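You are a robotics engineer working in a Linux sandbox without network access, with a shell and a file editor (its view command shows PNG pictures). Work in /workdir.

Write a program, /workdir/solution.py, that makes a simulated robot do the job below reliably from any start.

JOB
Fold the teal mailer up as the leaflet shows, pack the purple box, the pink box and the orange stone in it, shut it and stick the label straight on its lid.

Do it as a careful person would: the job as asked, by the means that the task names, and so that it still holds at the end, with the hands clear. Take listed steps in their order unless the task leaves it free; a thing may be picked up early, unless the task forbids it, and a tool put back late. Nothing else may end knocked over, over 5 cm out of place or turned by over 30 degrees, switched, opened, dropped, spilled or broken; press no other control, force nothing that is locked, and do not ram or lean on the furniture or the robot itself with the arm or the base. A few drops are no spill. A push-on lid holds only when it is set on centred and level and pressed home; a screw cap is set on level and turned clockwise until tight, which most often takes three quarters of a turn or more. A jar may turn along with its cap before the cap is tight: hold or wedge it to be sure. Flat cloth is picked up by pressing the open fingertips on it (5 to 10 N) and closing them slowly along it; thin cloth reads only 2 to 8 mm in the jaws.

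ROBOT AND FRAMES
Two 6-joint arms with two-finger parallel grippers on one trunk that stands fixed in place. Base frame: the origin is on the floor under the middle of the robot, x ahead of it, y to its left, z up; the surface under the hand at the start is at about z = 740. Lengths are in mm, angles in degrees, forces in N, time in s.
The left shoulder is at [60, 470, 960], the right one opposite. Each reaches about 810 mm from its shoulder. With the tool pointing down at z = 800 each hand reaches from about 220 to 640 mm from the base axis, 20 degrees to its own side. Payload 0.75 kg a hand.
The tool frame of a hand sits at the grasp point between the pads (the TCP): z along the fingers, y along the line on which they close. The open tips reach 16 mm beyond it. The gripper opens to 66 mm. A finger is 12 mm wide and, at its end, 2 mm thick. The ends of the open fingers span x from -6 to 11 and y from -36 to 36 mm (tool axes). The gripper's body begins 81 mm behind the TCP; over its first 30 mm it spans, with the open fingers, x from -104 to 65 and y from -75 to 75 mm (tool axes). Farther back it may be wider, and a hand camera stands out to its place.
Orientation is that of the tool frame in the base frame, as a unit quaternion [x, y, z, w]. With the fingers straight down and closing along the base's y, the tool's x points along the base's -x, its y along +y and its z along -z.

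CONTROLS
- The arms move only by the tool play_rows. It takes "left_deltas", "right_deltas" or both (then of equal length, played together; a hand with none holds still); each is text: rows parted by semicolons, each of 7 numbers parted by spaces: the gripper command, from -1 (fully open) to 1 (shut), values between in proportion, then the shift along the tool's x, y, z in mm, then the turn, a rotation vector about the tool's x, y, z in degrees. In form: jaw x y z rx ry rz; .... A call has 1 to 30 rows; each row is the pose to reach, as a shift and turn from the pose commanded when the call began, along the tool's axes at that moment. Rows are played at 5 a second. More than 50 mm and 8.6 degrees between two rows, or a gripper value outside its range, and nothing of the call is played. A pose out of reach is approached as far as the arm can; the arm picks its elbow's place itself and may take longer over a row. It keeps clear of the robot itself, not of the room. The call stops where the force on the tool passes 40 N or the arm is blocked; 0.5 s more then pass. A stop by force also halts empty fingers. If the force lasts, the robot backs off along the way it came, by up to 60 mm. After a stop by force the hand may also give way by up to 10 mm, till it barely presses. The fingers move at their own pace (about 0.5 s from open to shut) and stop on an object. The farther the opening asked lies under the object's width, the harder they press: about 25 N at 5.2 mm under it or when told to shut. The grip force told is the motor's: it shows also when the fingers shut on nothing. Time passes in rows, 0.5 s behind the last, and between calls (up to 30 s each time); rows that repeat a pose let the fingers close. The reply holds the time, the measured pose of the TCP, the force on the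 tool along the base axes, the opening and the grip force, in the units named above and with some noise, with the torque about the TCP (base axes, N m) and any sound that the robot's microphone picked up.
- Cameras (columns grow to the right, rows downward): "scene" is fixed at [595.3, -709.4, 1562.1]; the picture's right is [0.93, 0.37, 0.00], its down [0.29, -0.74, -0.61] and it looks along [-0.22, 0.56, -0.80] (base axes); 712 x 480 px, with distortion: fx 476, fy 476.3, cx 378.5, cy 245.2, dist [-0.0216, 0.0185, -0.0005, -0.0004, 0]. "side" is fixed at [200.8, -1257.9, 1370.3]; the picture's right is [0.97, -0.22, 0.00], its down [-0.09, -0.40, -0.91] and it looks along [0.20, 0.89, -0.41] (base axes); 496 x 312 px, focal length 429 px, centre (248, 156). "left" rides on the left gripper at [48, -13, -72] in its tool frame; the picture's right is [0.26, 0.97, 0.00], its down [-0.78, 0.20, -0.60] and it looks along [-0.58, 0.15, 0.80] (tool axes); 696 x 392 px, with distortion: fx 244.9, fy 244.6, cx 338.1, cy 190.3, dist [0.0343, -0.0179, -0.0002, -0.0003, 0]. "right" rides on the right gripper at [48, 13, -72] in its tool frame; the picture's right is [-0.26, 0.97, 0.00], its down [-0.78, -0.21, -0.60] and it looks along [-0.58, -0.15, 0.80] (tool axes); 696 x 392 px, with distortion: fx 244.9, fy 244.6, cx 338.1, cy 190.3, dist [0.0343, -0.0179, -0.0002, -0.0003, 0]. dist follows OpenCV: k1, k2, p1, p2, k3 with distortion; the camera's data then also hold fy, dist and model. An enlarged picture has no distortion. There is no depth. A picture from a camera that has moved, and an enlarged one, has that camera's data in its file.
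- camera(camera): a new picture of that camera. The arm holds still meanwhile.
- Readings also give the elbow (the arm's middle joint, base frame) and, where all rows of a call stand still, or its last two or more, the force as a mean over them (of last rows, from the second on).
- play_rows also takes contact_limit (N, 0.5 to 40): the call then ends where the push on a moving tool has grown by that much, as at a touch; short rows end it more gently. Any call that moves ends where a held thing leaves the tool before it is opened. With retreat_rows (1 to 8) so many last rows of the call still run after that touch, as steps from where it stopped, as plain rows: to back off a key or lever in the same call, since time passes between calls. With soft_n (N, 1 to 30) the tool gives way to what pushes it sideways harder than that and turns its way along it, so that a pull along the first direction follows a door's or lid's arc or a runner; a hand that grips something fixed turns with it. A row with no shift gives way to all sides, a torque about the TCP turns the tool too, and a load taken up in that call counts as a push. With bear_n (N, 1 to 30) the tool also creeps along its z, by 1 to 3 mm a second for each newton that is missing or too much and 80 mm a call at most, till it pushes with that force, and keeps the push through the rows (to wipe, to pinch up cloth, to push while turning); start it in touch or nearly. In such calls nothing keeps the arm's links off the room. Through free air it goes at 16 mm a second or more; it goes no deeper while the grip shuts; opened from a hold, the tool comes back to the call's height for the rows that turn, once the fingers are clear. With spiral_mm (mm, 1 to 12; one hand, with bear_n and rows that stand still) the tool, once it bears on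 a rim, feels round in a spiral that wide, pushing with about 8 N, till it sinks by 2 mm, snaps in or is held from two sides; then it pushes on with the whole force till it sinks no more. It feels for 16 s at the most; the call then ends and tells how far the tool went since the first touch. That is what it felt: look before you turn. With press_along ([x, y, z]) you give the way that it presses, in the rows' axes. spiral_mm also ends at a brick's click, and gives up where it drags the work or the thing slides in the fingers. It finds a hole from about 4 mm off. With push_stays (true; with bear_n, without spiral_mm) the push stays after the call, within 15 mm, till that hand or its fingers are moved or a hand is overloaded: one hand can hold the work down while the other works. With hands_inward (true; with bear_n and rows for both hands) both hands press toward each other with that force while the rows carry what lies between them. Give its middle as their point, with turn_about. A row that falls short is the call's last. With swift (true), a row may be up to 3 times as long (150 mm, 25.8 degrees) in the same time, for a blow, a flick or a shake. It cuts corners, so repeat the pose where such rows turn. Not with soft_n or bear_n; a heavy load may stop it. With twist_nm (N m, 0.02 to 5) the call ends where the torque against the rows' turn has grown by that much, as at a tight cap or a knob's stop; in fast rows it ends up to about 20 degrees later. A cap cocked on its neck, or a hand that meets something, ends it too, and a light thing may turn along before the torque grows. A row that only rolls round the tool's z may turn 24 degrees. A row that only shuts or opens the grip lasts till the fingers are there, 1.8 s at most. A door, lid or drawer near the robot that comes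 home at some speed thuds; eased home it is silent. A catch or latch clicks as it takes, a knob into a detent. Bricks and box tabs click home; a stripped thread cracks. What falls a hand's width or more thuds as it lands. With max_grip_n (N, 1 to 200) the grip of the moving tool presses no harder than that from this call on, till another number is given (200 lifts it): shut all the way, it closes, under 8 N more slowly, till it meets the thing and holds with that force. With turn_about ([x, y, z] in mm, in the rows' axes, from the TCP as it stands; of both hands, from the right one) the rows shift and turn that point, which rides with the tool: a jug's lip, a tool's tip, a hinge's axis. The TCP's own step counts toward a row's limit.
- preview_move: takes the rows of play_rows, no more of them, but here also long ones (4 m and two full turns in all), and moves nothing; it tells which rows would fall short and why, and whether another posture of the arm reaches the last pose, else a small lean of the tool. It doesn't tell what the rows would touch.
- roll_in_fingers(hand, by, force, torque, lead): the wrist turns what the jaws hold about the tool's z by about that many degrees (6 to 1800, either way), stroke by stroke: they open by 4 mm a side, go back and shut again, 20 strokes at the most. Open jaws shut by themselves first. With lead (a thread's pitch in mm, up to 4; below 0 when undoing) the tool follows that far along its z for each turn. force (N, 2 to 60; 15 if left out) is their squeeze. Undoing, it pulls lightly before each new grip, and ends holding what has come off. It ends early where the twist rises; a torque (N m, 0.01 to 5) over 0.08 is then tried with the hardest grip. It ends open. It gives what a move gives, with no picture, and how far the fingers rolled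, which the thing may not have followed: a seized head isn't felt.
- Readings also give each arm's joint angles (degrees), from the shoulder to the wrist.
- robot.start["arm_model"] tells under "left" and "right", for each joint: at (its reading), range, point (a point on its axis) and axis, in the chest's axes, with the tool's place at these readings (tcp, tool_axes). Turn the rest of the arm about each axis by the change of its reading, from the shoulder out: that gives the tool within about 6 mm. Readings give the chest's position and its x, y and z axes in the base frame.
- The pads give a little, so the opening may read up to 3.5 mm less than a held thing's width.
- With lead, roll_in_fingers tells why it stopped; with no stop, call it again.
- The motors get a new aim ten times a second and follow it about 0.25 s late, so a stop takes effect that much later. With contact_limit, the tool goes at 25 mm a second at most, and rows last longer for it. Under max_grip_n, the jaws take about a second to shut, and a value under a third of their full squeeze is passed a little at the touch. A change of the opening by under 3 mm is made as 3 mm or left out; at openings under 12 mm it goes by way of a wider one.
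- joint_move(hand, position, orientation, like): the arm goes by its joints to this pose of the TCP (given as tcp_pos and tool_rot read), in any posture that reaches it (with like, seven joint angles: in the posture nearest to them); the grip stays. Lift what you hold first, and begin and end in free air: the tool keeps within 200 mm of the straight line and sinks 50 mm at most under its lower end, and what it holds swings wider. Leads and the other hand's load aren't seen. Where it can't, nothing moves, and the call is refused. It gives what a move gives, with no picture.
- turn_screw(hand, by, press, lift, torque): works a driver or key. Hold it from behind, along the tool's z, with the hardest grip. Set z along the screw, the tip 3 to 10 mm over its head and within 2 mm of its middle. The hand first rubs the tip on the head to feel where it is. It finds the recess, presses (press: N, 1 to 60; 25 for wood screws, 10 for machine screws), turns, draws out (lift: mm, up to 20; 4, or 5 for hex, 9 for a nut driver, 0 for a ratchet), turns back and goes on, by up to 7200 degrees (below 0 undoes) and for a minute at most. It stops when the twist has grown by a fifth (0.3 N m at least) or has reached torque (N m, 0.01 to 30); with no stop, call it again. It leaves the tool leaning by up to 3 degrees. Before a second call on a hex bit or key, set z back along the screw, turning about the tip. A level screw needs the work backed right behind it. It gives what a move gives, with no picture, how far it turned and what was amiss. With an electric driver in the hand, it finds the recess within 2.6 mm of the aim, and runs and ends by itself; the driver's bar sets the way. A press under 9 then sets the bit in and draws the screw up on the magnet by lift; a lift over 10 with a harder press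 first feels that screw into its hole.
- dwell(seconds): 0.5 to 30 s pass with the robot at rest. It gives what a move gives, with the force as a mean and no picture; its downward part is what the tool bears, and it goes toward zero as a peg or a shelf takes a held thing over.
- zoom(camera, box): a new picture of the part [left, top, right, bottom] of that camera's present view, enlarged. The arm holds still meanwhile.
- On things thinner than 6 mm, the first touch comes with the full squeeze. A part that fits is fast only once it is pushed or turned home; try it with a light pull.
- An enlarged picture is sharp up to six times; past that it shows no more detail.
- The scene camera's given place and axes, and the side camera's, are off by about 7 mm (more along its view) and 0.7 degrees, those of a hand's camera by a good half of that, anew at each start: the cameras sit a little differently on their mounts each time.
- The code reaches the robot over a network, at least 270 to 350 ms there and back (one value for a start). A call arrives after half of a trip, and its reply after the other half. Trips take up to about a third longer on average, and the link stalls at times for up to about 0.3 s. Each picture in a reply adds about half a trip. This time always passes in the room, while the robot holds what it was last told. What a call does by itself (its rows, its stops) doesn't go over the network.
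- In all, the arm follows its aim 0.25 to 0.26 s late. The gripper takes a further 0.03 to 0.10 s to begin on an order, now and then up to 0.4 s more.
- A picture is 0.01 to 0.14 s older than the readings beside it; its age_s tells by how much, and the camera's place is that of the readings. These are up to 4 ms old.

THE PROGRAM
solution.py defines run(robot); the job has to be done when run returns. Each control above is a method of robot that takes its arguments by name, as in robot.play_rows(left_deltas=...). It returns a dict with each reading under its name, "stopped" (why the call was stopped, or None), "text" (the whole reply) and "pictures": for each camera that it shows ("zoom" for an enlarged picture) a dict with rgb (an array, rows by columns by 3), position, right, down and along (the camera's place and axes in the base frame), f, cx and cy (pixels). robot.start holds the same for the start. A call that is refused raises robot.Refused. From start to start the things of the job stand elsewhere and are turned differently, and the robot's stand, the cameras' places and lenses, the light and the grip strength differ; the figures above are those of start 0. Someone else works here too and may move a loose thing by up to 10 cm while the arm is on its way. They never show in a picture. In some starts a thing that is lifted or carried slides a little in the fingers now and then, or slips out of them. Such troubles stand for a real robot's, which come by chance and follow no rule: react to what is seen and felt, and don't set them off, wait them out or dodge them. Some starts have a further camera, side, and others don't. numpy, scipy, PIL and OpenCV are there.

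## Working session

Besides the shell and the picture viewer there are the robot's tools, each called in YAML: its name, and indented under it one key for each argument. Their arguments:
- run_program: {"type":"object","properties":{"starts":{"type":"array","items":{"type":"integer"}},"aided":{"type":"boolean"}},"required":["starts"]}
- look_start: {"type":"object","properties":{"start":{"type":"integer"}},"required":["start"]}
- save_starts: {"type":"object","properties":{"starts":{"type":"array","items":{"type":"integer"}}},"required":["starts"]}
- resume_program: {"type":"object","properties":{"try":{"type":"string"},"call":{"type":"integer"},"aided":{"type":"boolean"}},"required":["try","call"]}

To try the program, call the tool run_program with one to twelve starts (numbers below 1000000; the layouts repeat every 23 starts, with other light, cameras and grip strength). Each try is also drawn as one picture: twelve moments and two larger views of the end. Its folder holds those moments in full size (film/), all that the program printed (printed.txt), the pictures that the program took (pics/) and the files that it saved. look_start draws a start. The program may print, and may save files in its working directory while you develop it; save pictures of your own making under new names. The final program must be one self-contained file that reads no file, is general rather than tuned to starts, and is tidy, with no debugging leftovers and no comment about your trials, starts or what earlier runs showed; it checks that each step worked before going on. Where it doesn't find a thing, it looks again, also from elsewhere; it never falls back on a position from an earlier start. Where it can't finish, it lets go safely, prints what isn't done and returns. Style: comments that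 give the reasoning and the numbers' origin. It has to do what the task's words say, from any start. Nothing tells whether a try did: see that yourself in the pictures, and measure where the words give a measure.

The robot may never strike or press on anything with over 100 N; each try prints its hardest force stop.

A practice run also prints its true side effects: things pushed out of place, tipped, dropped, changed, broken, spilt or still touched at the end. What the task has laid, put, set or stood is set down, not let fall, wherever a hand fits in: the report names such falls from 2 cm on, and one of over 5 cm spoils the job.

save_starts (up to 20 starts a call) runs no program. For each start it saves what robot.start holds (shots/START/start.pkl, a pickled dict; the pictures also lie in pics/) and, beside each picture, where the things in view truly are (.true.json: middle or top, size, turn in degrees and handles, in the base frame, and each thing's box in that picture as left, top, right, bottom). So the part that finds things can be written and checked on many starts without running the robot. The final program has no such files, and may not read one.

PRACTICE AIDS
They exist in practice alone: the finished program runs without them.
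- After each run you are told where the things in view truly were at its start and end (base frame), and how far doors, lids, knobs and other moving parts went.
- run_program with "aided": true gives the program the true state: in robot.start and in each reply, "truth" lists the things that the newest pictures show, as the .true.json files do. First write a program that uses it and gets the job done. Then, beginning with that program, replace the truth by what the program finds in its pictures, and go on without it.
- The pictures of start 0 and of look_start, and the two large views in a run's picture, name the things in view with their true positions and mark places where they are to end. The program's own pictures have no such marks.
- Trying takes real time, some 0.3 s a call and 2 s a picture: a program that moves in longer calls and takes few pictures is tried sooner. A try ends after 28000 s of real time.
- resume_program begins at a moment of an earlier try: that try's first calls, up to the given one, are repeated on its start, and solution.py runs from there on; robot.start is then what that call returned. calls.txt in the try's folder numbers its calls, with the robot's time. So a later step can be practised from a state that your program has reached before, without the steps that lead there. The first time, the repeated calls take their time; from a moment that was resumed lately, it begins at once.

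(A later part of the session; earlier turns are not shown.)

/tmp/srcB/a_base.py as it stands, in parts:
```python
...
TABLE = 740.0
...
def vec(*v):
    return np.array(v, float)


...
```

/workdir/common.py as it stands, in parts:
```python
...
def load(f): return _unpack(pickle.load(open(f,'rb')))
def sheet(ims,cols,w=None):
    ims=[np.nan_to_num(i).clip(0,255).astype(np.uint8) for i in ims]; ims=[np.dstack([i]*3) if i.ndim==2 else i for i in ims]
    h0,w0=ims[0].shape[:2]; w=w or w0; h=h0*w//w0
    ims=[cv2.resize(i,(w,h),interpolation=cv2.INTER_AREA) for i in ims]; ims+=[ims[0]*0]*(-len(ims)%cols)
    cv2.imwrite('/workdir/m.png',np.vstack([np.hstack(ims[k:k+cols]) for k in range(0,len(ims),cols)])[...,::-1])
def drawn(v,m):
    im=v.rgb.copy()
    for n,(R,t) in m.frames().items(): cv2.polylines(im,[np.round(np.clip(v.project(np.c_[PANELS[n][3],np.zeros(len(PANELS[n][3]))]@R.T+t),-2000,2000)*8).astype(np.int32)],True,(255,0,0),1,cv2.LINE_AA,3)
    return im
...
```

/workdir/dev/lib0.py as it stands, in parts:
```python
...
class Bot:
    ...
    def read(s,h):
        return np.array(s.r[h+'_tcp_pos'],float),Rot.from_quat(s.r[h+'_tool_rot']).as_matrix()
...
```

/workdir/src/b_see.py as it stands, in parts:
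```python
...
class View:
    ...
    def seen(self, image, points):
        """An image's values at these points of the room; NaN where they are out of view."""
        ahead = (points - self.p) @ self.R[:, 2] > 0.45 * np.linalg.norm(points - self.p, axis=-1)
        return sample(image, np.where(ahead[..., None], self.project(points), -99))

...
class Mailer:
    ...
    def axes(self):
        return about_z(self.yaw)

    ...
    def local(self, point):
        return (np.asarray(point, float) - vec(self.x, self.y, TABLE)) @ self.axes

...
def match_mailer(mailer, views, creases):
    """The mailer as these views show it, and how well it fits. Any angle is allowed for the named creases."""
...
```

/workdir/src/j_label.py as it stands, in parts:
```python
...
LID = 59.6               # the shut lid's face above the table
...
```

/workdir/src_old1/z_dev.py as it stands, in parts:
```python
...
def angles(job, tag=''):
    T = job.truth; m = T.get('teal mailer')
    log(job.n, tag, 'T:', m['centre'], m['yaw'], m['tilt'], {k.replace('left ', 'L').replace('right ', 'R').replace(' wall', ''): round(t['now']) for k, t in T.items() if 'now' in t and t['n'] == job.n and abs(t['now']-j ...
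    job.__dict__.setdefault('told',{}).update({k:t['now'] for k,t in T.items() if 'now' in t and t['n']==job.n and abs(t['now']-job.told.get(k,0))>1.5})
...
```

```bash
cd /workdir && cat runs/118_start0/log.txt | cut -c1-200; ls runs/118_start0 runs/118_start0/s; cat L R
```

```text
    507 label [ 1. -1.  0.] (array([ -3.4, -10.7,  -3. ]), np.float64(-1.0))
    507 plan bring the label 25r
axes [[-0.9  0.  -0.5]
 [-0.2  0.9  0.4]
 [ 0.4  0.5 -0.7]] [[-0.9  0.  -0.5]
 [-0.4  0.6  0.7]
 [ 0.3  0.8 -0.6]]
    511 grip r A [434.9  41.3  90.1] B [434.9  41.3  90.1] lag [-0.9 -5.  -4. ] F [2. 1. 1.] o 0.0 23.5
-90.0
HOVER 521
    stuck [19.9 15.  60.6] -0.5 0.36
45 tray[-7. -3.  1.]0.4 [14.7 -3.5 91. ] -90.0 [800.0, 863.0] [ 62.2 -35.3 119.7]
    stuck [11.9 13.5 60.6] -0.5 0.37
  moved tray[-7. -3.  1.]0.4 [ 6.7 -3.6 91. ] -90.0 [800.0, 862.0] [ 55.  -35.5 119.5]
    stuck [20.4 10.  60.6] -1.0 0.39
35 tray[-7. -3.  1.]0.4 [14.7 -0.5 87. ] -91.0 [801.0, 853.0] [ 62.4 -35.3 110.3]
    stuck [12.4 10.  60.6] -1.0 0.36
  moved tray[-7. -3.  1.]0.4 [ 6.7 -0.6 87. ] -91.0 [801.0, 853.0] [ 54.5 -35.5 110.4]
    stuck [22.   0.5 60.6] -4.0 0.41
25 tray[-7. -3.  1.]0.4 [15.7  1.5 82. ] -92.0 [801.0, 843.0] [ 63.8 -34.2  99.7]
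    stuck [19.4 10.  60.6] 5.5 0.4
  moved tray[-7. -3.  1.]0.4 [ 7.7  2.5 82. ] -92.0 [801.0, 844.0] [ 55.2 -33.8 101.1]
    stuck [20.5  2.  60.6] -4.0 0.53
17 tray[-7. -3.  1.]0.4 [14.7  1.5 78. ] -92.0 [801.0, 835.0] [ 62.1 -34.9  92.2]
    stuck [12.5  3.5 60.6] -4.0 0.51
  moved tray[-7. -3.  1.]0.4 [ 6.7  2.4 78. ] -92.0 [801.0, 834.0] [ 54.1 -34.4  91.8]
    stuck [20.   2.5 60.6] -2.0 0.55
10 tray[-7. -3.  1.]0.4 [13.7  2.5 75. ] -92.0 [801.0, 828.0] [ 61.5 -34.1  85.5]
    stuck [12.5  3.  60.6] -3.5 0.55
  moved tray[-7. -3.  1.]0.4 [ 6.7  2.4 75. ] -92.0 [801.0, 828.0] [ 54.2 -33.6  85.7]
    stuck [21.   1.5 60.6] -1.5 0.59
5 tray[-7. -3.  1.]0.4 [14.7  1.5 70. ] -92.0 [799.0, 821.0] [ 63.  -34.5  78.4]
    stuck [14.5  4.  60.6] -2.0 0.59
  moved tray[-13.  -1.   1.]0.4 [ 8.7  3.5 72. ] -92.0 [801.0, 823.0] [ 55.8 -32.9  80.2]
    stuck [17.5  0.5 60.6] -1.5 0.62
0 tray[-10.  -4.   1.]0.4 [12.7  0.5 68. ] -91.0 [797.0, 819.0] [ 60.1 -35.7  75.9]
    stuck [13.   3.5 60.6] -2.0 0.61
  moved tray[-14.  -1.   1.]0.4 [ 7.7  3.5 68. ] -92.0 [797.0, 819.0] [ 55.1 -33.4  75.8]
runs/118_start0:
calls.txt
ck_h.pkl
film
film.png
log.txt
pics
plays.pkl
printed.txt
s
solution.py
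v

runs/118_start0/s:
0512_grip.png
0515_up.png
0519_low.png
0524_h45.png
0528_h35.png
0533_h25.png
0539_h17.png
0543_h10.png
0549_h5.png
0555_h0.png
#!/bin/bash
# last run: log + montage of snaps
d=$(ls -d /workdir/runs/* | tail -1); echo $d; cat $d/log.txt | cut -c1-${W:-330}; tail -5 $d/printed.txt
ls $d/s/*.png >/dev/null 2>&1 && python3 /workdir/mont.py ${1:-4} ${2:-400} $d/s/*.png
#!/bin/bash
# compact view of all runs with the last number: R [grep -v pattern]
n=$(ls /workdir/runs | tail -1 | cut -d_ -f1)
for d in /workdir/runs/${n}_*; do echo "== $d"; grep -Ev "${1:-^NOTHING}" $d/log.txt | cut -c1-${W:-200}; done
ls /workdir/runs/${n}_*/s/*.png >/dev/null 2>&1 && python3 /workdir/mont.py ${C:-4} ${P:-450} /workdir/runs/${n}_*/s/*.png
```

```bash
cd /workdir && cat src/b_see.py
```

```text
# ---------------------------------------------------------------- pictures

class View:
    """A picture with its camera. p and R (right, down, along) are the best known true pose."""

    def __init__(self, picture, white=1.0):
        self.readings = None     # of a hand camera: the side, its joint angles and the way they last moved
        self.fingers = False     # and where its own fingers may show
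        self.rgb = np.asarray(picture["rgb"])[..., :3]
        self.p = np.array(picture["position"], float)
        self.R = nearest_rotation(np.column_stack([picture["right"], picture["down"], picture["along"]]).astype(float))
        self.f = vec(picture["f"], picture.get("fy", picture["f"]))
        self.centre = vec(picture["cx"], picture["cy"]) - 0.5
        self.dist = np.array(picture.get("dist", np.zeros(5)), float)
        self.balance(white)

    def balance(self, white):
        """Work out the colours, given how grey looks to this camera."""
        smooth = cv2.GaussianBlur((self.rgb / white).astype(np.float32), (0, 0), 0.6)
        red, green, blue = smooth[..., 0], smooth[..., 1], smooth[..., 2]
        # The card has half as much red as green and blue, under any of the lights; greys give 0.
        self.teal = (0.7 * green + 0.3 * blue - red) / (green + red + 30)
        self.hue = np.log((smooth[..., ::2] + 5) / (smooth[..., 1:2] + 5))
        self.bright = smooth.max(2)
        self.red = red
        # The robot and the feeder are black or dark grey, and tell nothing about what is behind them.
        self.blind = (self.bright < 60) | ((self.bright < 125) & (np.abs(self.hue).max(2) < 0.18))
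        self.card = np.where(self.teal > 0.12, 1.0, -1.0 * ~self.blind).astype(np.float32)

    def seen(self, image, points):
        """An image's values at these points of the room; NaN where they are out of view."""
        ahead = (points - self.p) @ self.R[:, 2] > 0.45 * np.linalg.norm(points - self.p, axis=-1)
        return sample(image, np.where(ahead[..., None], self.project(points), -99))

    def project(self, points, p=None, R=None):
        local = (points - (self.p if p is None else p)) @ (self.R if R is None else R)
        depth = np.maximum(local[..., 2], 1e-3)
        x, y = local[..., 0] / depth, local[..., 1] / depth
        k1, k2, p1, p2, k3 = self.dist
        r = np.minimum(x * x + y * y, 3.2)       # beyond the picture's corners the polynomial folds back
        gain = 1 + r * (k1 + r * (k2 + r * k3))
        return np.stack([x * gain + 2 * p1 * x * y + p2 * (r + 2 * x * x),
                         y * gain + p1 * (r + 2 * y * y) + 2 * p2 * x * y], -1) * self.f + self.centre

    def rays(self, pixels):
        K = np.array([[self.f[0], 0, self.centre[0]], [0, self.f[1], self.centre[1]], [0, 0, 1]])
        flat = cv2.undistortPoints(np.asarray(pixels, float).reshape(-1, 1, 2), K, self.dist)[:, 0]
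        return np.c_[flat, np.ones(len(flat))] @ self.R.T

    def on_plane(self, pixels, z):
        rays = self.rays(pixels)
        return self.p + rays * ((z - self.p[2]) / np.minimum(rays[:, 2:], -1e-3))


def sample(image, pixels):
    """Bilinear lookup; NaN outside the picture."""
    pixels = np.clip(pixels, -1e4, 1e4).astype(np.float32)
    shape = pixels.shape[:-1]
    if pixels.size == 0:
        return np.zeros(shape + image.shape[2:], np.float32)
    grid = pixels if pixels.ndim == 3 else pixels.reshape(-1, 1, 2)
    found = cv2.remap(image.astype(np.float32, copy=False), grid, None, cv2.INTER_LINEAR, borderValue=(np.nan,) * 4)
    return found.reshape(shape + image.shape[2:])


# ---------------------------------------------------------------- the mailer

# The blank in its own frame: origin in the middle of the floor panel, X to the right along the
# box, Y towards the lid. Measured on rectified pictures of the flat card, which is 3 mm thick.
CARD = 3.0
HALF_X, HALF_Y, WALL = 93.3, 52.6, 58.0
TAGS = {"L": -1, "R": 1}


def mirrored(half):
    return half + [(-x, y) for x, y in half[::-1] if x]


def panels():
    """name: (parent, a point on its crease, the way from the crease into the panel, outline)."""
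    made = {
        "floor": (None, (0, 0), (0, 1), mirrored([(HALF_X, -HALF_Y), (HALF_X, HALF_Y)])),
        "front": ("floor", (0, -HALF_Y), (0, -1), mirrored([(0, -100), (7, -103), (10, -110), (91, -110), (91, -HALF_Y)])),
        "back": ("floor", (0, HALF_Y), (0, 1), mirrored([(91, HALF_Y), (91, 111.5)])),
        "lid": ("back", (0, 110.7), (0, 1), mirrored([(83, 111.5), (83, 213)])),
        "flap": ("lid", (0, 211.7), (0, 1), mirrored([(78, 213), (78, 240), (76, 250), (71, 257.5), (63, 262.5), (54, 264)])),
    }
    ear = [(91, 55), (135, 55), (139.5, 59), (139.5, 93), (114, 108), (91, 108.5)]
    for tag, s in TAGS.items():
        for name, parent, crease, outline in (
                ("front ear", "front", 90.0, [(x, -y) for x, y in ear]),
                ("back ear", "back", 90.0, ear),
                ("wing", "lid", 82.0, [(83, 113), (100, 118.5), (110, 126.5), (120, 139), (132, 157), (132, 189), (83, 205)]),
                ("outer", "floor", HALF_X, [(HALF_X, -54), (152.5, -54), (152.5, 54), (HALF_X, 54)]),
                ("top", "outer " + tag, 151.3, [(152.5, -50), (158.2, -49.7), (158.2, 49.7), (152.5, 50)]),
                ("inner", "top " + tag, 158.2, [(158.2, -49.7), (215.2, -46.7), (215.2, 46.7), (158.2, 49.7)])):
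            made[f"{name} {tag}"] = (parent, (s * crease, 0), (s, 0), [(s * x, y) for x, y in outline])
    return {name: (parent, vec(*at, 0), vec(*way, 0), np.array(outline, float))
            for name, (parent, at, way, outline) in made.items()}


PANELS = panels()


def rim_samples():
    """For each panel, points every 4 mm round it, their outward normals, and whether the edge is cut there or creased."""
    found = {}
    for name, (_, _, _, outline) in PANELS.items():
        turn = np.sign(cv2.contourArea(outline.astype(np.float32), True))
        points, normals = [], []
        for a, b in zip(outline, np.roll(outline, -1, 0)):
            length = np.linalg.norm(b - a)
            if length >= 7:
                along = (b - a) / length
                for t in np.linspace(2.5, length - 2.5, max(1, int(length / 4))):
                    points.append(np.r_[a + along * t, 0])
                    normals.append(vec(along[1], -along[0], 0) * turn)
        creases = [(at, way) for other, (parent, at, way, _) in PANELS.items() if parent and name in (parent, other)]
        found[name] = np.array(points), np.array(normals), np.all([np.abs((points - at) @ way) > 2 for at, way in creases], axis=0)
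    return found


RIMS = rim_samples()


def branch(name):
    """A panel with all that hang on it."""
    return [name] + [n for child, (parent, *_) in PANELS.items() if parent == name for n in branch(child)]


def side_panels(tag):
    """All that makes up a finished side wall."""
    return branch("outer " + tag) + ["front ear " + tag, "back ear " + tag]


class Mailer:
    """Where the mailer lies and how far each crease is folded."""

    def __init__(self, x, y, yaw, angles=None):
        self.x, self.y, self.yaw = x, y, yaw
        self.angles = dict(angles or {name: 0.0 for name in PANELS if name != "floor"})

    def copy(self, **changes):
        made = Mailer(self.x, self.y, self.yaw, self.angles)
        made.__dict__.update(changes)
        return made

    def folded(self, angles):
        return Mailer(self.x, self.y, self.yaw, {**self.angles, **angles})

    @property
    def axes(self):
        return about_z(self.yaw)

    def locked(self):
        """The tags of the sides that are rolled and locked."""
        return [tag for tag in TAGS if self.angles["inner " + tag] > 75]

    def at(self, x, y, z):
        """A point of the box's frame (z above the table) in the robot's frame."""
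        return self.axes @ vec(x, y, z) + vec(self.x, self.y, TABLE)

    def local(self, point):
        return (np.asarray(point, float) - vec(self.x, self.y, TABLE)) @ self.axes

    def frames(self):
        """For each panel the rotation and shift that take the flat blank's mid-plane to its place."""
        frames = {"floor": (self.axes, vec(self.x, self.y, TABLE + CARD / 2))}
        for name, (parent, crease, way, _) in PANELS.items():
            if parent:
                R, t = frames[parent]
                fold = turned(cross(way, UP) * self.angles[name])
                frames[name] = (R @ fold, t + R @ (crease - fold @ crease))
        return frames

    def on(self, name, x, y, z=0.0):
        """Where the blank's point (x, y) on this panel is, z off its mid-plane towards the inner face."""
        R, t = self.frames()[name]
        return R @ vec(x, y, z) + t


def inside(outline, points):
    """Which of the 2D points lie in the polygon."""
    a, b = outline, np.roll(outline, -1, 0)
    x, y = points[:, :1], points[:, 1:2]
    straddles = (a[:, 1] > y) != (b[:, 1] > y)
    with np.errstate(divide="ignore", invalid="ignore"):
        beyond = x < a[:, 0] + (y - a[:, 1]) * (b[:, 0] - a[:, 0]) / (b[:, 1] - a[:, 1])
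    return (straddles & beyond).sum(1) % 2 == 1


def surface_samples(name):
    outline = PANELS[name][3]
    grid = np.stack(np.meshgrid(*[np.arange(a + 8, b, 18) for a, b in zip(outline.min(0), outline.max(0))]), -1).reshape(-1, 2)
    grid = grid[inside(outline, grid)]
    return np.vstack([RIMS[name][0][::2], np.c_[grid, np.zeros(len(grid))]])


SURFACES = {name: surface_samples(name) for name in PANELS}


def card_points(mailer, names=PANELS):
    frames = mailer.frames()
    return np.vstack([SURFACES[name] @ frames[name][0].T + frames[name][1] for name in names])


def card_along(frames, eye, points):
    """How far along the ray from the eye through each point (1 = the point) the first panel lies."""
    first = np.full(len(points), np.inf)
    for name, (R, t) in frames.items():
        origin, rays = (eye - t) @ R, (points - eye) @ R
        outline = PANELS[name][3]
        for face in (-CARD / 2, CARD / 2):
            with np.errstate(divide="ignore", invalid="ignore"):
                reach = (face - origin[2]) / rays[:, 2]
            hits = origin[:2] + rays[:, :2] * reach[:, None]
            near = np.flatnonzero((reach > 0) & (reach < first) & (hits > outline.min(0)).all(1) & (hits < outline.max(0)).all(1))
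            near = near[inside(outline, hits[near])]
            first[near] = reach[near]
    return first


def edge_points(mailer, view, p, R):
    """The points of the card's faces that lie on its outline in this view, and those of cut edges that show within it.

    Returns their panel's name, their place on the blank, their pixels, the edge's normal there, and which are cuts."""
    frames = mailer.frames()
    parts = []
    for name, (Q, t) in frames.items():
        rim, out, cut = RIMS[name]
        face = rim + UP * CARD / 2 * np.sign((p - t) @ Q[:, 2])
        parts.append((np.full(len(rim), name), face, face @ Q.T + t, rim, rim @ Q.T + t, out @ Q.T, np.cross(out, UP) @ Q.T, cut))
    columns = [np.concatenate(column) for column in zip(*parts)]
    pixels = view.project(columns[2], p, R)
    keep = ((columns[2] - p) @ R[:, 2] > 25) & (pixels > 4).all(1) & (pixels < np.subtract(view.teal.shape[::-1], 5)).all(1)
    names, spots, points, rims, middles, normals, tangents, cut = (column[keep] for column in columns)
    sight = (points - p) / np.linalg.norm(points - p, axis=1)[:, None]
    side = np.cross(tangents, sight)
    side /= np.linalg.norm(side, axis=1)[:, None] + 1e-9
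    facing = (side * normals).sum(1)
    side *= np.sign(facing)[:, None]
    outline = np.isinf(card_along(frames, p, points + 4 * side))
    cut = cut & ~outline & (middles[:, 2] > TABLE + 12) & ((normals * sight).sum(1) < -0.3)
    cut[cut] = card_along(frames, p, middles[cut] + normals[cut]) > 1
    spots, points = np.where(cut[:, None], rims, spots), np.where(cut[:, None], middles, points)
    pixels = view.project(points, p, R)
    along = view.project(points + 0.5 * tangents, p, R) - pixels
    across = np.c_[along[:, 1], -along[:, 0]] / (np.linalg.norm(along, axis=1)[:, None] + 1e-9)
    across *= np.sign((across * (view.project(points + 0.5 * side, p, R) - pixels)).sum(1))[:, None]
    keep = cut | (outline & (np.abs(facing) > 0.15))
    return names[keep], spots[keep], pixels[keep], across[keep], cut[keep]


def teal_edges(view, pixels, across, cut, reach):
    """Along each normal the nearest strong step from teal to something that is not the (black) robot.

    For a cut edge it is the nearest brown line with teal on both sides."""
    steps = np.arange(-reach - 4, reach + 4.1, 0.5)
    line = pixels[:, None] + across[:, None] * steps[None, :, None]
    teal, red = sample(view.teal, line), sample(view.red, line)
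    banks = np.minimum(teal[:, :-16], teal[:, 16:])
    drop = np.nan_to_num(np.where(cut[:, None], banks - teal[:, 8:-8], teal[:, 6:-10] - teal[:, 10:-6]))
    clean = np.where(cut[:, None], (banks > 0.13) & (teal[:, 8:-8] < 0.1), (teal[:, 2:-14] > 0.13) & (teal[:, 14:-2] < 0.08) & (red[:, 16:] > 62))
    rank = np.where(clean, drop * (1 - 0.4 * np.abs(steps[8:-8]) / reach), 0)
    best, rows = rank.argmax(1), np.arange(len(pixels))
    window = np.clip(best[:, None] + np.arange(-3, 4), 0, drop.shape[1] - 1)
    weight = np.maximum(drop[rows[:, None], window], 0) ** 2 + 1e-9
    offset = (weight * steps[8:-8][window]).sum(1) / weight.sum(1)
    return pixels + across * offset[:, None], rank[rows, best] > 0.05


def fit_mailer(mailer, views, loose, camera_sigma, reaches=(24, 14, 8, 5, 3, 3)):
    """Fit the mailer's outline to the views.

    loose maps "x", "y", "yaw" and crease names to how far each may be off (one sigma); each camera may be
    off by camera_sigma (mm, degrees). Returns the fitted mailer, the cameras' poses, and details of the fit."""
    keys = list(loose)
    sigma = np.r_[[loose[k] for k in keys], np.tile(np.repeat(camera_sigma, 3), len(views))]
    x = np.zeros(len(sigma))

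    def state(x):
        made = mailer.copy()
        for key, change in zip(keys, x):
            if key in made.angles:
                made.angles[key] += change
            else:
                setattr(made, key, getattr(made, key) + change)
        shifts = x[len(keys):].reshape(-1, 6)
        return made, [(v.p + d[:3], turned(d[3:]) @ v.R) for v, d in zip(views, shifts)]

    def misses(x, matches):
        made, poses = state(x)
        frames = made.frames()
        out = []
        for view, pose, (groups, spots, target, across) in zip(views, poses, matches):
            points = np.empty_like(spots)
            for name, rows in groups.items():
                points[rows] = spots[rows] @ frames[name][0].T + frames[name][1]
            out.append(((view.project(points, *pose) - target) * across).sum(1))
        return np.concatenate(out)

    for reach in reaches:
        made, poses = state(x)
        matches, expected = [], 0
        for view, pose in zip(views, poses):
            names, spots, pixels, across, cut = edge_points(made, view, *pose)
            target, seen = teal_edges(view, pixels, across, cut, reach)
            expected += int(((sample(view.red, pixels + 3 * across) > 62) | (sample(view.teal, pixels + 3 * across) > 0.13)).sum())
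            groups = {name: np.flatnonzero(names[seen] == name) for name in set(names[seen])}
            matches.append((groups, spots[seen], target[seen], across[seen]))
        scale = max(0.7, reach / 5)
        for _ in range(2):
            miss = misses(x, matches)
            J = np.column_stack([(misses(x + d, matches) - miss) / 0.02 for d in 0.02 * np.eye(len(x))])
            # Neighbouring points err alike, so a point counts as much as a pixel error of twice the scale.
            weight = 1 / (1 + (miss / scale) ** 2) / (2 * scale) ** 2
            information = (J.T * weight) @ J
            x = x - np.linalg.solve(information + np.diag(sigma ** -2.0), (J.T * weight) @ miss + x / sigma ** 2)
    good = int((np.abs(misses(x, matches)) < 1.5).sum())
    spread = np.sqrt(np.diag(np.linalg.inv(information + np.diag(sigma ** -2.0))))
    return (*state(x), dict(good=good, share=good / max(expected, 1), information=information, spread=dict(zip(keys, spread))))


def search_mailer(mailer, views):
    """The place within 130 mm and 45 degrees of the expected one where most of the card's surface looks teal."""
    shifts = np.stack(np.meshgrid(*[np.arange(-128.0, 129, 8)] * 2, [0]), -1).reshape(-1, 1, 3)
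    best = (-np.inf, None)
    for turn in range(-44, 45, 4):
        points = card_points(mailer.copy(yaw=mailer.yaw + turn))[::6] + shifts
        score = sum(np.nan_to_num(view.seen(view.card, points)).mean(1) for view in views)
        dx, dy, _ = shifts[score.argmax(), 0]
        best = max(best, (score.max(), mailer.copy(x=mailer.x + dx, y=mailer.y + dy, yaw=mailer.yaw + turn)), key=lambda b: b[0])
    return best[1]


def silhouette(view, mailer, names):
    mask, frames = np.zeros(view.card.shape, np.uint8), mailer.frames()
    for name in names:
        R, t = frames[name]
        cv2.fillPoly(mask, [np.round(np.clip(view.project(RIMS[name][0] @ R.T + t), -2000, 2000)).astype(np.int32)], 1)
    return mask


def scan_crease(mailer, views, name):
    """The mailer with this crease at the angle at which its panels best fill the teal that the others leave over."""
    others = [n for n in PANELS if n not in branch(name)]
    spare = [view.card * (1 - cv2.dilate(silhouette(view, mailer, others), np.ones((5, 5), np.uint8))) for view in views]

    def score(angle):
        # Where the views cannot tell, two pixels a degree keep the expected angle.
        shape = mailer.folded({name: angle})
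        return sum((image * silhouette(view, shape, branch(name))).sum() for view, image in zip(views, spare)) - 2 * abs(angle - mailer.angles[name])

    return mailer.folded({name: max([mailer.angles[name], *range(0, 121, 3)], key=score)})


def match_mailer(mailer, views, creases):
    """The mailer as these views show it, and how well it fits. Any angle is allowed for the named creases."""
    rigid = [name for tag in mailer.locked() for name in side_panels(tag) + ["front", "back"]]

    def fitted(mailer):
        moving = [name for name, angle in mailer.angles.items() if name in creases or (abs(angle) > 5 and name not in rigid)]
        loose = {"x": 15, "y": 15, "yaw": 6, **dict.fromkeys(moving, 4)}
        return fit_mailer(mailer, views, loose, (0.7, 0.15))[::2]      # calibrated, the cameras are good to 0.7 mm and 0.15 degrees

    for _ in range(1 + (len(creases) > 2)):
        for name in creases * (1 + (len(creases) > 2)):
            mailer = scan_crease(mailer, views, name)
        mailer, fit = fitted(mailer)
    # A panel that is seen against other card shows only by its cut edge, which the fit finds from up to 8 degrees off.
    for name, change in itertools.product(creases, (-16, 16)):
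        if mailer.angles[name] > 20:
            other = fitted(mailer.folded({name: mailer.angles[name] + change}))
            if other[1]["share"] > fit["share"] + 0.06 and other[1]["good"] > 0.8 * fit["good"]:
                mailer, fit = other
    return mailer, fit
```

```bash
cd /workdir && cat src/b_things.py common.py; ls runs/118_start0/v runs/117_start0/v runs/116_start0/v
```

```text
# ---------------------------------------------------------------- finding things

GOODS = {"orange stone": (83, 53, 18), "pink box": (78, 40, 16), "purple box": (118, 28, 16)}
HUES = {"orange stone": (0.36, -0.36), "pink box": (0.46, 0.20), "purple box": (0.21, 0.42)}     # log of red and blue over green
LABEL = vec(100, 92)
FEED = TABLE + 75        # the height at which the feeder offers the label
WHOLE_TABLE = ((150, -750), (800, 650))
FOUND = 0.25             # a match that scores less is chance


def oblong(x, y0, y1=None):
    y0, y1 = (-y0, y0) if y1 is None else (y0, y1)
    return np.array([(-x, y0), (x, y0), (x, y1), (-x, y1)], float)


def oval(x, y):
    return np.array([(x * cosd(a), y * sind(a)) for a in range(0, 360, 15)])


def region(middle, radius):
    return middle[:2] - radius, middle[:2] + radius


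def level_grid(area, cell, z):
    """Points of a level plane: rows run along x, columns along y."""
    return np.stack(np.meshgrid(*[np.arange(a, b, cell) for a, b in zip(*area)], [z], indexing="ij"), -1)[:, :, 0].astype(float)


def vote(values):
    """The mean of what the views say (1 for, -1 against), drawn towards 0 where few say anything."""
    values = np.nan_to_num(values)
    return values.sum(0) / ((values != 0).sum(0) + 0.2)


def match(evidence, patterns, area, yaws, cell):
    """Lay patterns of (weight, outline) parts at every place and turn on the evidence, a function of level points.

    Returns the score of the pattern that fits worst, which is 1 for a perfect match, the place and the turn."""
    half = int(max(np.linalg.norm(outline, axis=1).max() for pattern in patterns for _, outline in pattern) / cell) + 1
    points = level_grid((np.subtract(area[0], half * cell), np.add(area[1], half * cell)), cell, 0)
    image, best = evidence(points).astype(np.float32), (-np.inf, None, None)
    for yaw in yaws:
        scores = []
        for pattern in patterns:
            template = np.zeros((2 * half + 1,) * 2, np.float32)
            for weight, outline in pattern:
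                corners = (outline @ about_z(yaw)[:2, :2].T)[:, ::-1] / cell + half
                cv2.fillPoly(template, [np.round(16 * corners).astype(np.int32)], weight, shift=4)
            scores.append(cv2.matchTemplate(image, template, cv2.TM_CCORR) / np.abs(template).sum())
        score = np.min(scores, 0)
        row, column = np.unravel_index(score.argmax(), score.shape)
        if score[row, column] > best[0]:
            best = (score[row, column], points[row + half, column + half, :2], wrap(yaw))
    return best


def match_finely(evidence, patterns, area, period):
    """Search with all patterns, then settle the place with the first."""
    score, place, yaw = match(evidence, patterns, area, range(0, period, 6), 4)
    return score, *match(evidence, patterns[:1], region(place, 7), yaw + np.arange(-8, 8.1, 0.5), 0.7)[1:]


def find_blank(views):
    """Search every place and turn for the flat blank. Returns it and how well it matched."""
    def evidence(points):
        return vote([view.seen(np.where(view.teal > 0.13, 1.0, -1.0 * (view.red > 75)), points + UP * (TABLE + CARD)) for view in views])

    outlines = [outline for *_, outline in PANELS.values()]
    pattern = [(-1, o + 14 * np.sign(o - o.mean(0))) for o in outlines] + [(1, o) for o in outlines]
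    score, place, yaw = match(evidence, [pattern], WHOLE_TABLE, range(0, 360, 4), 5)
    return Mailer(*place, yaw), score


def coloured(view, name):
    """From -1 to 1: whether each pixel has this thing's colour. Its white print is filled in."""
    hue = unit(HUES[name])
    along, across = view.hue @ hue, np.abs(view.hue @ (hue[1], -hue[0]))
    has = np.where(across < 0.36 * along + 0.02, np.clip(along / 0.12 - 2, -1, 1), -1).astype(np.float32)
    stroke = 2 * int(900 / (view.p[2] - TABLE)) + 1      # pixels that span 7 mm
    hidden = view.blind & (view.fingers | (view.bright < 60))
    return cv2.morphologyEx(has, cv2.MORPH_CLOSE, np.ones((stroke, stroke))) * ~hidden


def find_goods(views, name, area=WHOLE_TABLE, base=TABLE):
    """Where one of the goods lies, and how well it matched."""
    length, width, height = GOODS[name]
    shape, heights = (oval, (0.3, 0.7)) if "stone" in name else (oblong, (0, 1))
    images = [coloured(view, name) for view in views]

    def evidence(points):
        # A point is under the thing where both the thing's foot and its top there have its colour.
        return vote([np.minimum(*(view.seen(image, points + UP * (base + height * h)) for h in heights)) for view, image in zip(views, images)])

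    pattern = [(-1, shape(length / 2 + 6, width / 2 + 6)), (1, shape(length / 2, width / 2)), (0.3, shape(length / 2 - 6, width / 2 - 6))]
    score, place, yaw = match_finely(evidence, [pattern], area, 180)
    return Thing((*place, base + height / 2), yaw, GOODS[name]), score


def find_label(view, area):
    """Where the white label lies on its dark feeder, and how well it matched."""
    light = np.where(view.fingers, 0, np.clip(np.log((view.bright + 1) / 170) / 0.35, -1.5, 1.5))

    def evidence(points):
        return np.nan_to_num(view.seen(light, points + UP * FEED))

    # The feeder shows 10 mm wide on both sides of the label and 50 mm behind it. Each side has to stand out against it.
    sides = [[(-1, oblong(3.5, -8, 46) + (s * 55, 0)), (1, oblong(3.5, -8, 46) + (s * 45, 0))] for s in (1, -1)]
    back = [(-1, oblong(46, 50, 80)), (1, oblong(46, 12, 42))]
    whole = [(-1, oblong(58, -10, 54)), (1, oblong(*LABEL / 2)), (0.1, oblong(43, 39))]
    score, place, yaw = match_finely(evidence, [whole, back] + sides, area, 360)
    # Other edges between light and dark reach 0.4 where the label reaches 0.6 to 0.9.
    return Thing((*place, FEED - 3), yaw, (*LABEL, 8)), score - 0.25


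def find_leaflet(views):
    """The leaflet on its stand, and how well it matched: two rows of five teal drawings on a page that leans back."""
    drawings = [(u + du, w) for u in range(-162, 163, 81) for du in (-18, 0, 18) for w in (58, 72, 188, 202)]
    paper = [(u, w) for u in range(-200, 201, 20) for w in (12, 132)]
    page = np.array([(u, w * cosd(63), w * sind(63)) for u, w in drawings + paper])
    images = [np.clip(view.teal / 0.04 - 1, -1, 1) * ~view.blind for view in views]

    def search(area, cell, yaws):
        feet, best = level_grid(area, cell, TABLE).reshape(-1, 1, 3), (-np.inf, None, None)
        for yaw in yaws:
            votes = vote([view.seen(image, feet + page @ about_z(yaw).T) for view, image in zip(views, images)])
            score = (votes[:, :len(drawings)].mean(1) - votes[:, len(drawings):].mean(1)) / 2
            best = max(best, (score.max(), feet[score.argmax(), 0], yaw), key=lambda b: b[0])
        return best

    _, foot, yaw = search(((400, -600), (800, 400)), 16, (-100, -90, -80))
    score, foot, yaw = search(region(foot, 24), 4, yaw + np.arange(-6, 7, 2))
    leaflet = Thing(foot + about_z(yaw) @ vec(0, 88, 132), yaw, (426, 200, 265))
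    leaflet.solid = Solid([[foot + leaflet.axes @ vec(*corner, z) for corner in oblong(213, y, 188)] for y, z in ((-12, 0), (122, 268))])
    return leaflet, score


def find_table(views, mailer):
    """The corners of the table's top within reach: the light grey oblong, square to the robot, that the blank lies on."""
    points = level_grid(((100, -900), (650, 900)), 4, TABLE)
    grey = vote([view.seen(np.where((np.abs(view.hue).max(2) < 0.07) | (view.teal > 0.13), 1.0, -1.0) * ~view.blind, points) for view in views])
    # The blank may hang over the edge, so it does not count. Other things cover only a part of any line across the table.
    for _, _, _, outline in PANELS.values():
        grey[inside(outline, mailer.local(points.reshape(-1, 3))[:, :2]).reshape(grey.shape)] = np.nan
    middle = int((mailer.y + 900) / 4)
    rows = [np.percentile(row[np.isfinite(row)], 60) for row in grey[:80, max(0, middle - 100):middle + 60]]
    front = np.cumsum(np.subtract(rows, 0.6)).argmin()
    lines = np.percentile(np.nan_to_num(grey[front:], nan=1), 70, axis=0) - 0.8
    right, left = (mailer.y + s * 4 * np.cumsum(lines[middle::s]).argmax() for s in (-1, 1))
    return vec(points[front, 0, 0] + 2, right), vec(800, left)


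def grey_of(views, mailer):
    """How a camera shows the grey table beside the flat blank."""
    spots = np.array([mailer.at(s * x, y, 0) for s in (1, -1) for x, y in ((180, 75), (180, -75), (160, 120), (160, 170), (120, 230), (100, 260), (235, 0))])
    colours = np.vstack([view.seen(view.rgb, spots) for view in views])
    colours = colours[(np.nan_to_num(colours).min(1) > 120) & (colours.max(1) < 250)]
    return np.median(colours / colours.mean(1, keepdims=True), 0) if len(colours) > 3 else 1.0


def feeder_of(label):
    """The label overhangs the feeder's front."""
    return Thing((*(label.middle + label.axes @ vec(0, 41, 0))[:2], (TABLE + FEED) / 2), label.yaw, (120, 110, FEED - TABLE))
import pickle,sys,glob,os,subprocess,time
_cwd=os.getcwd(); os.chdir('/tmp')
exec(compile(''.join(open(f).read() for f in sorted(glob.glob('/workdir/src/[a-z]_*.py'))),'sol','exec')); os.chdir(_cwd); LOG=sys.stdout; DRY=True
T=pickle.load(open('/workdir/truths.pkl','rb'))
def load(f): return _unpack(pickle.load(open(f,'rb')))
def sheet(ims,cols,w=None):
    ims=[np.nan_to_num(i).clip(0,255).astype(np.uint8) for i in ims]; ims=[np.dstack([i]*3) if i.ndim==2 else i for i in ims]
    h0,w0=ims[0].shape[:2]; w=w or w0; h=h0*w//w0
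    ims=[cv2.resize(i,(w,h),interpolation=cv2.INTER_AREA) for i in ims]; ims+=[ims[0]*0]*(-len(ims)%cols)
    cv2.imwrite('/workdir/m.png',np.vstack([np.hstack(ims[k:k+cols]) for k in range(0,len(ims),cols)])[...,::-1])
def drawn(v,m):
    im=v.rgb.copy()
    for n,(R,t) in m.frames().items(): cv2.polylines(im,[np.round(np.clip(v.project(np.c_[PANELS[n][3],np.zeros(len(PANELS[n][3]))]@R.T+t),-2000,2000)*8).astype(np.int32)],True,(255,0,0),1,cv2.LINE_AA,3)
    return im
class Still:
    Refused=RuntimeError; start=pickle.load(open('/workdir/shots/22/start.pkl','rb'))
def ideal():
    J=Job(Still()); J.table=(vec(190,-600),vec(800,500))
    for s,a in J.arms.items():
        a.q=a.q_aim=a.posture(*J.rest(s)[:2],a.postures([J.rest(s)])[0][0])[0]
    return J
def fmt(v): return f"{'--' if np.isinf(v) else int(v):>4}"
ROOMS=pickle.load(open('/workdir/rooms2.pkl','rb'))
def layout(L):
    J=ideal(); t=T[L]; m=t['teal mailer']; J.mailer=Mailer(*m['centre'][:2],m['yaw']); mid,near,far=ROOMS[L]; J.table=(vec(*near),vec(800,far))
    J.things={n:Thing(t[n]['centre'],t[n]['yaw']+90*('stone' in n),s) for n,s in GOODS.items()}
    l=J.things['label']=Thing((*t['label']['centre'][:2],FEED-3),t['label']['yaw'],(*LABEL,8)); J.things['feeder']=feeder_of(l)
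    foot=vec(mid[0]-88,mid[1],TABLE); lf=Thing((*mid,872),-90,(426,200,265))
    lf.solid=Solid([[foot+lf.axes@vec(*c,z) for c in oblong(213,y,188)] for y,z in ((-12,0),(122,268))]); J.things['leaflet']=lf
    return J
def plan_view(J,extra=(),k=0.6):
    im=np.full((int(750*k),int(1300*k),3),255,np.uint8); P=lambda p: np.round(np.c_[(600-p[:,1])*k,(880-p[:,0])*k]).astype(np.int32)
    n,f=J.table; cv2.polylines(im,[P(np.array([n,(n[0],f[1]),f,(f[0],n[1])]))],True,(150,150,150))
    for nm,t in J.things.items(): cv2.polylines(im,[cv2.convexHull(P(t.solid.points))],True,(255,120,0) if nm in GOODS else (0,0,0),2)
    for m in [J.mailer,*extra]:
        for nm,(R,t) in m.frames().items(): cv2.polylines(im,[P(np.c_[PANELS[nm][3],np.zeros(len(PANELS[nm][3]))]@R.T+t)],True,(0,150,150) if m is J.mailer else (0,0,255))
    return im
runs/116_start0/v:
0504_loc.pkl
0525_stuck.pkl
0534_stuck.pkl
0543_stuck.pkl
0557_loc.pkl
0594_loc.pkl
0596_stuck.pkl

runs/117_start0/v:
0511_grip.pkl
0514_up.pkl
0521_h70.pkl
0521_stuck.pkl
0523_h50.pkl
0523_stuck.pkl
0526_stuck.pkl
0528_h35.pkl
0528_stuck.pkl
0530_stuck.pkl
0533_h22.pkl
0533_stuck.pkl
0536_stuck.pkl
0538_h12.pkl
0538_stuck.pkl
0541_stuck.pkl
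0544_h5.pkl
0544_stuck.pkl
0546_stuck.pkl
0549_h0.pkl
0549_stuck.pkl
0551_stuck.pkl

runs/118_start0/v:
0512_grip.pkl
0515_up.pkl
0524_h45.pkl
0524_stuck.pkl
0526_stuck.pkl
0528_h35.pkl
0528_stuck.pkl
0530_stuck.pkl
0533_h25.pkl
0533_stuck.pkl
0536_stuck.pkl
0539_h17.pkl
0539_stuck.pkl
0541_stuck.pkl
0543_h10.pkl
0543_stuck.pkl
0546_stuck.pkl
0549_h5.pkl
0549_stuck.pkl
0552_stuck.pkl
0555_h0.pkl
0555_stuck.pkl
0558_stuck.pkl
```

```bash
cd /workdir && cat > /tmp/t.py <<'E'
exec(open('/workdir/common.py').read())
ims=[]
for f in ['118_start0/v/0539_stuck','118_start0/v/0543_stuck','117_start0/v/0538_stuck','116_start0/v/0596_stuck']:
    d=load('/workdir/runs/'+f+'.pkl'); v=d['views'][0]; m=d['mailer']
    g=np.stack(np.meshgrid(np.arange(-120,120,.5),np.arange(90,-90,-.5),[LID+2]),-1)[:,:,0]
    P=g@m.axes.T+vec(m.x,m.y,TABLE)
    ims.append(v.seen(v.rgb,P)); 
    m2,fit=match_mailer(m,[v],[]); print(f,m.local(vec(m2.x,m2.y,TABLE)),m2.yaw-m.yaw,fit['good'],fit['share'],m2.angles['lid'])
    ims.append(cv2.resize(drawn(v,m2)[0:392,90:613],(480,360)))
sheet(ims,4,480)
E
python3 /tmp/t.py
```

```text
118_start0/v/0539_stuck [-1.7 -3.   0. ] 1.3587669862050689 118 0.49372384937238495 92.58064554489063
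118_start0/v/0543_stuck [-1.6 -1.   0. ] 2.3599487583618384 101 0.4334763948497854 91.92648137665627
117_start0/v/0538_stuck [-0.8 -3.9  0. ] 0.04199732070175344 128 0.920863309352518 94.25667438255068
116_start0/v/0596_stuck [-0.5 -1.9  0. ] 0.02423407289151669 173 0.7148760330578512 90.42378346197007
```

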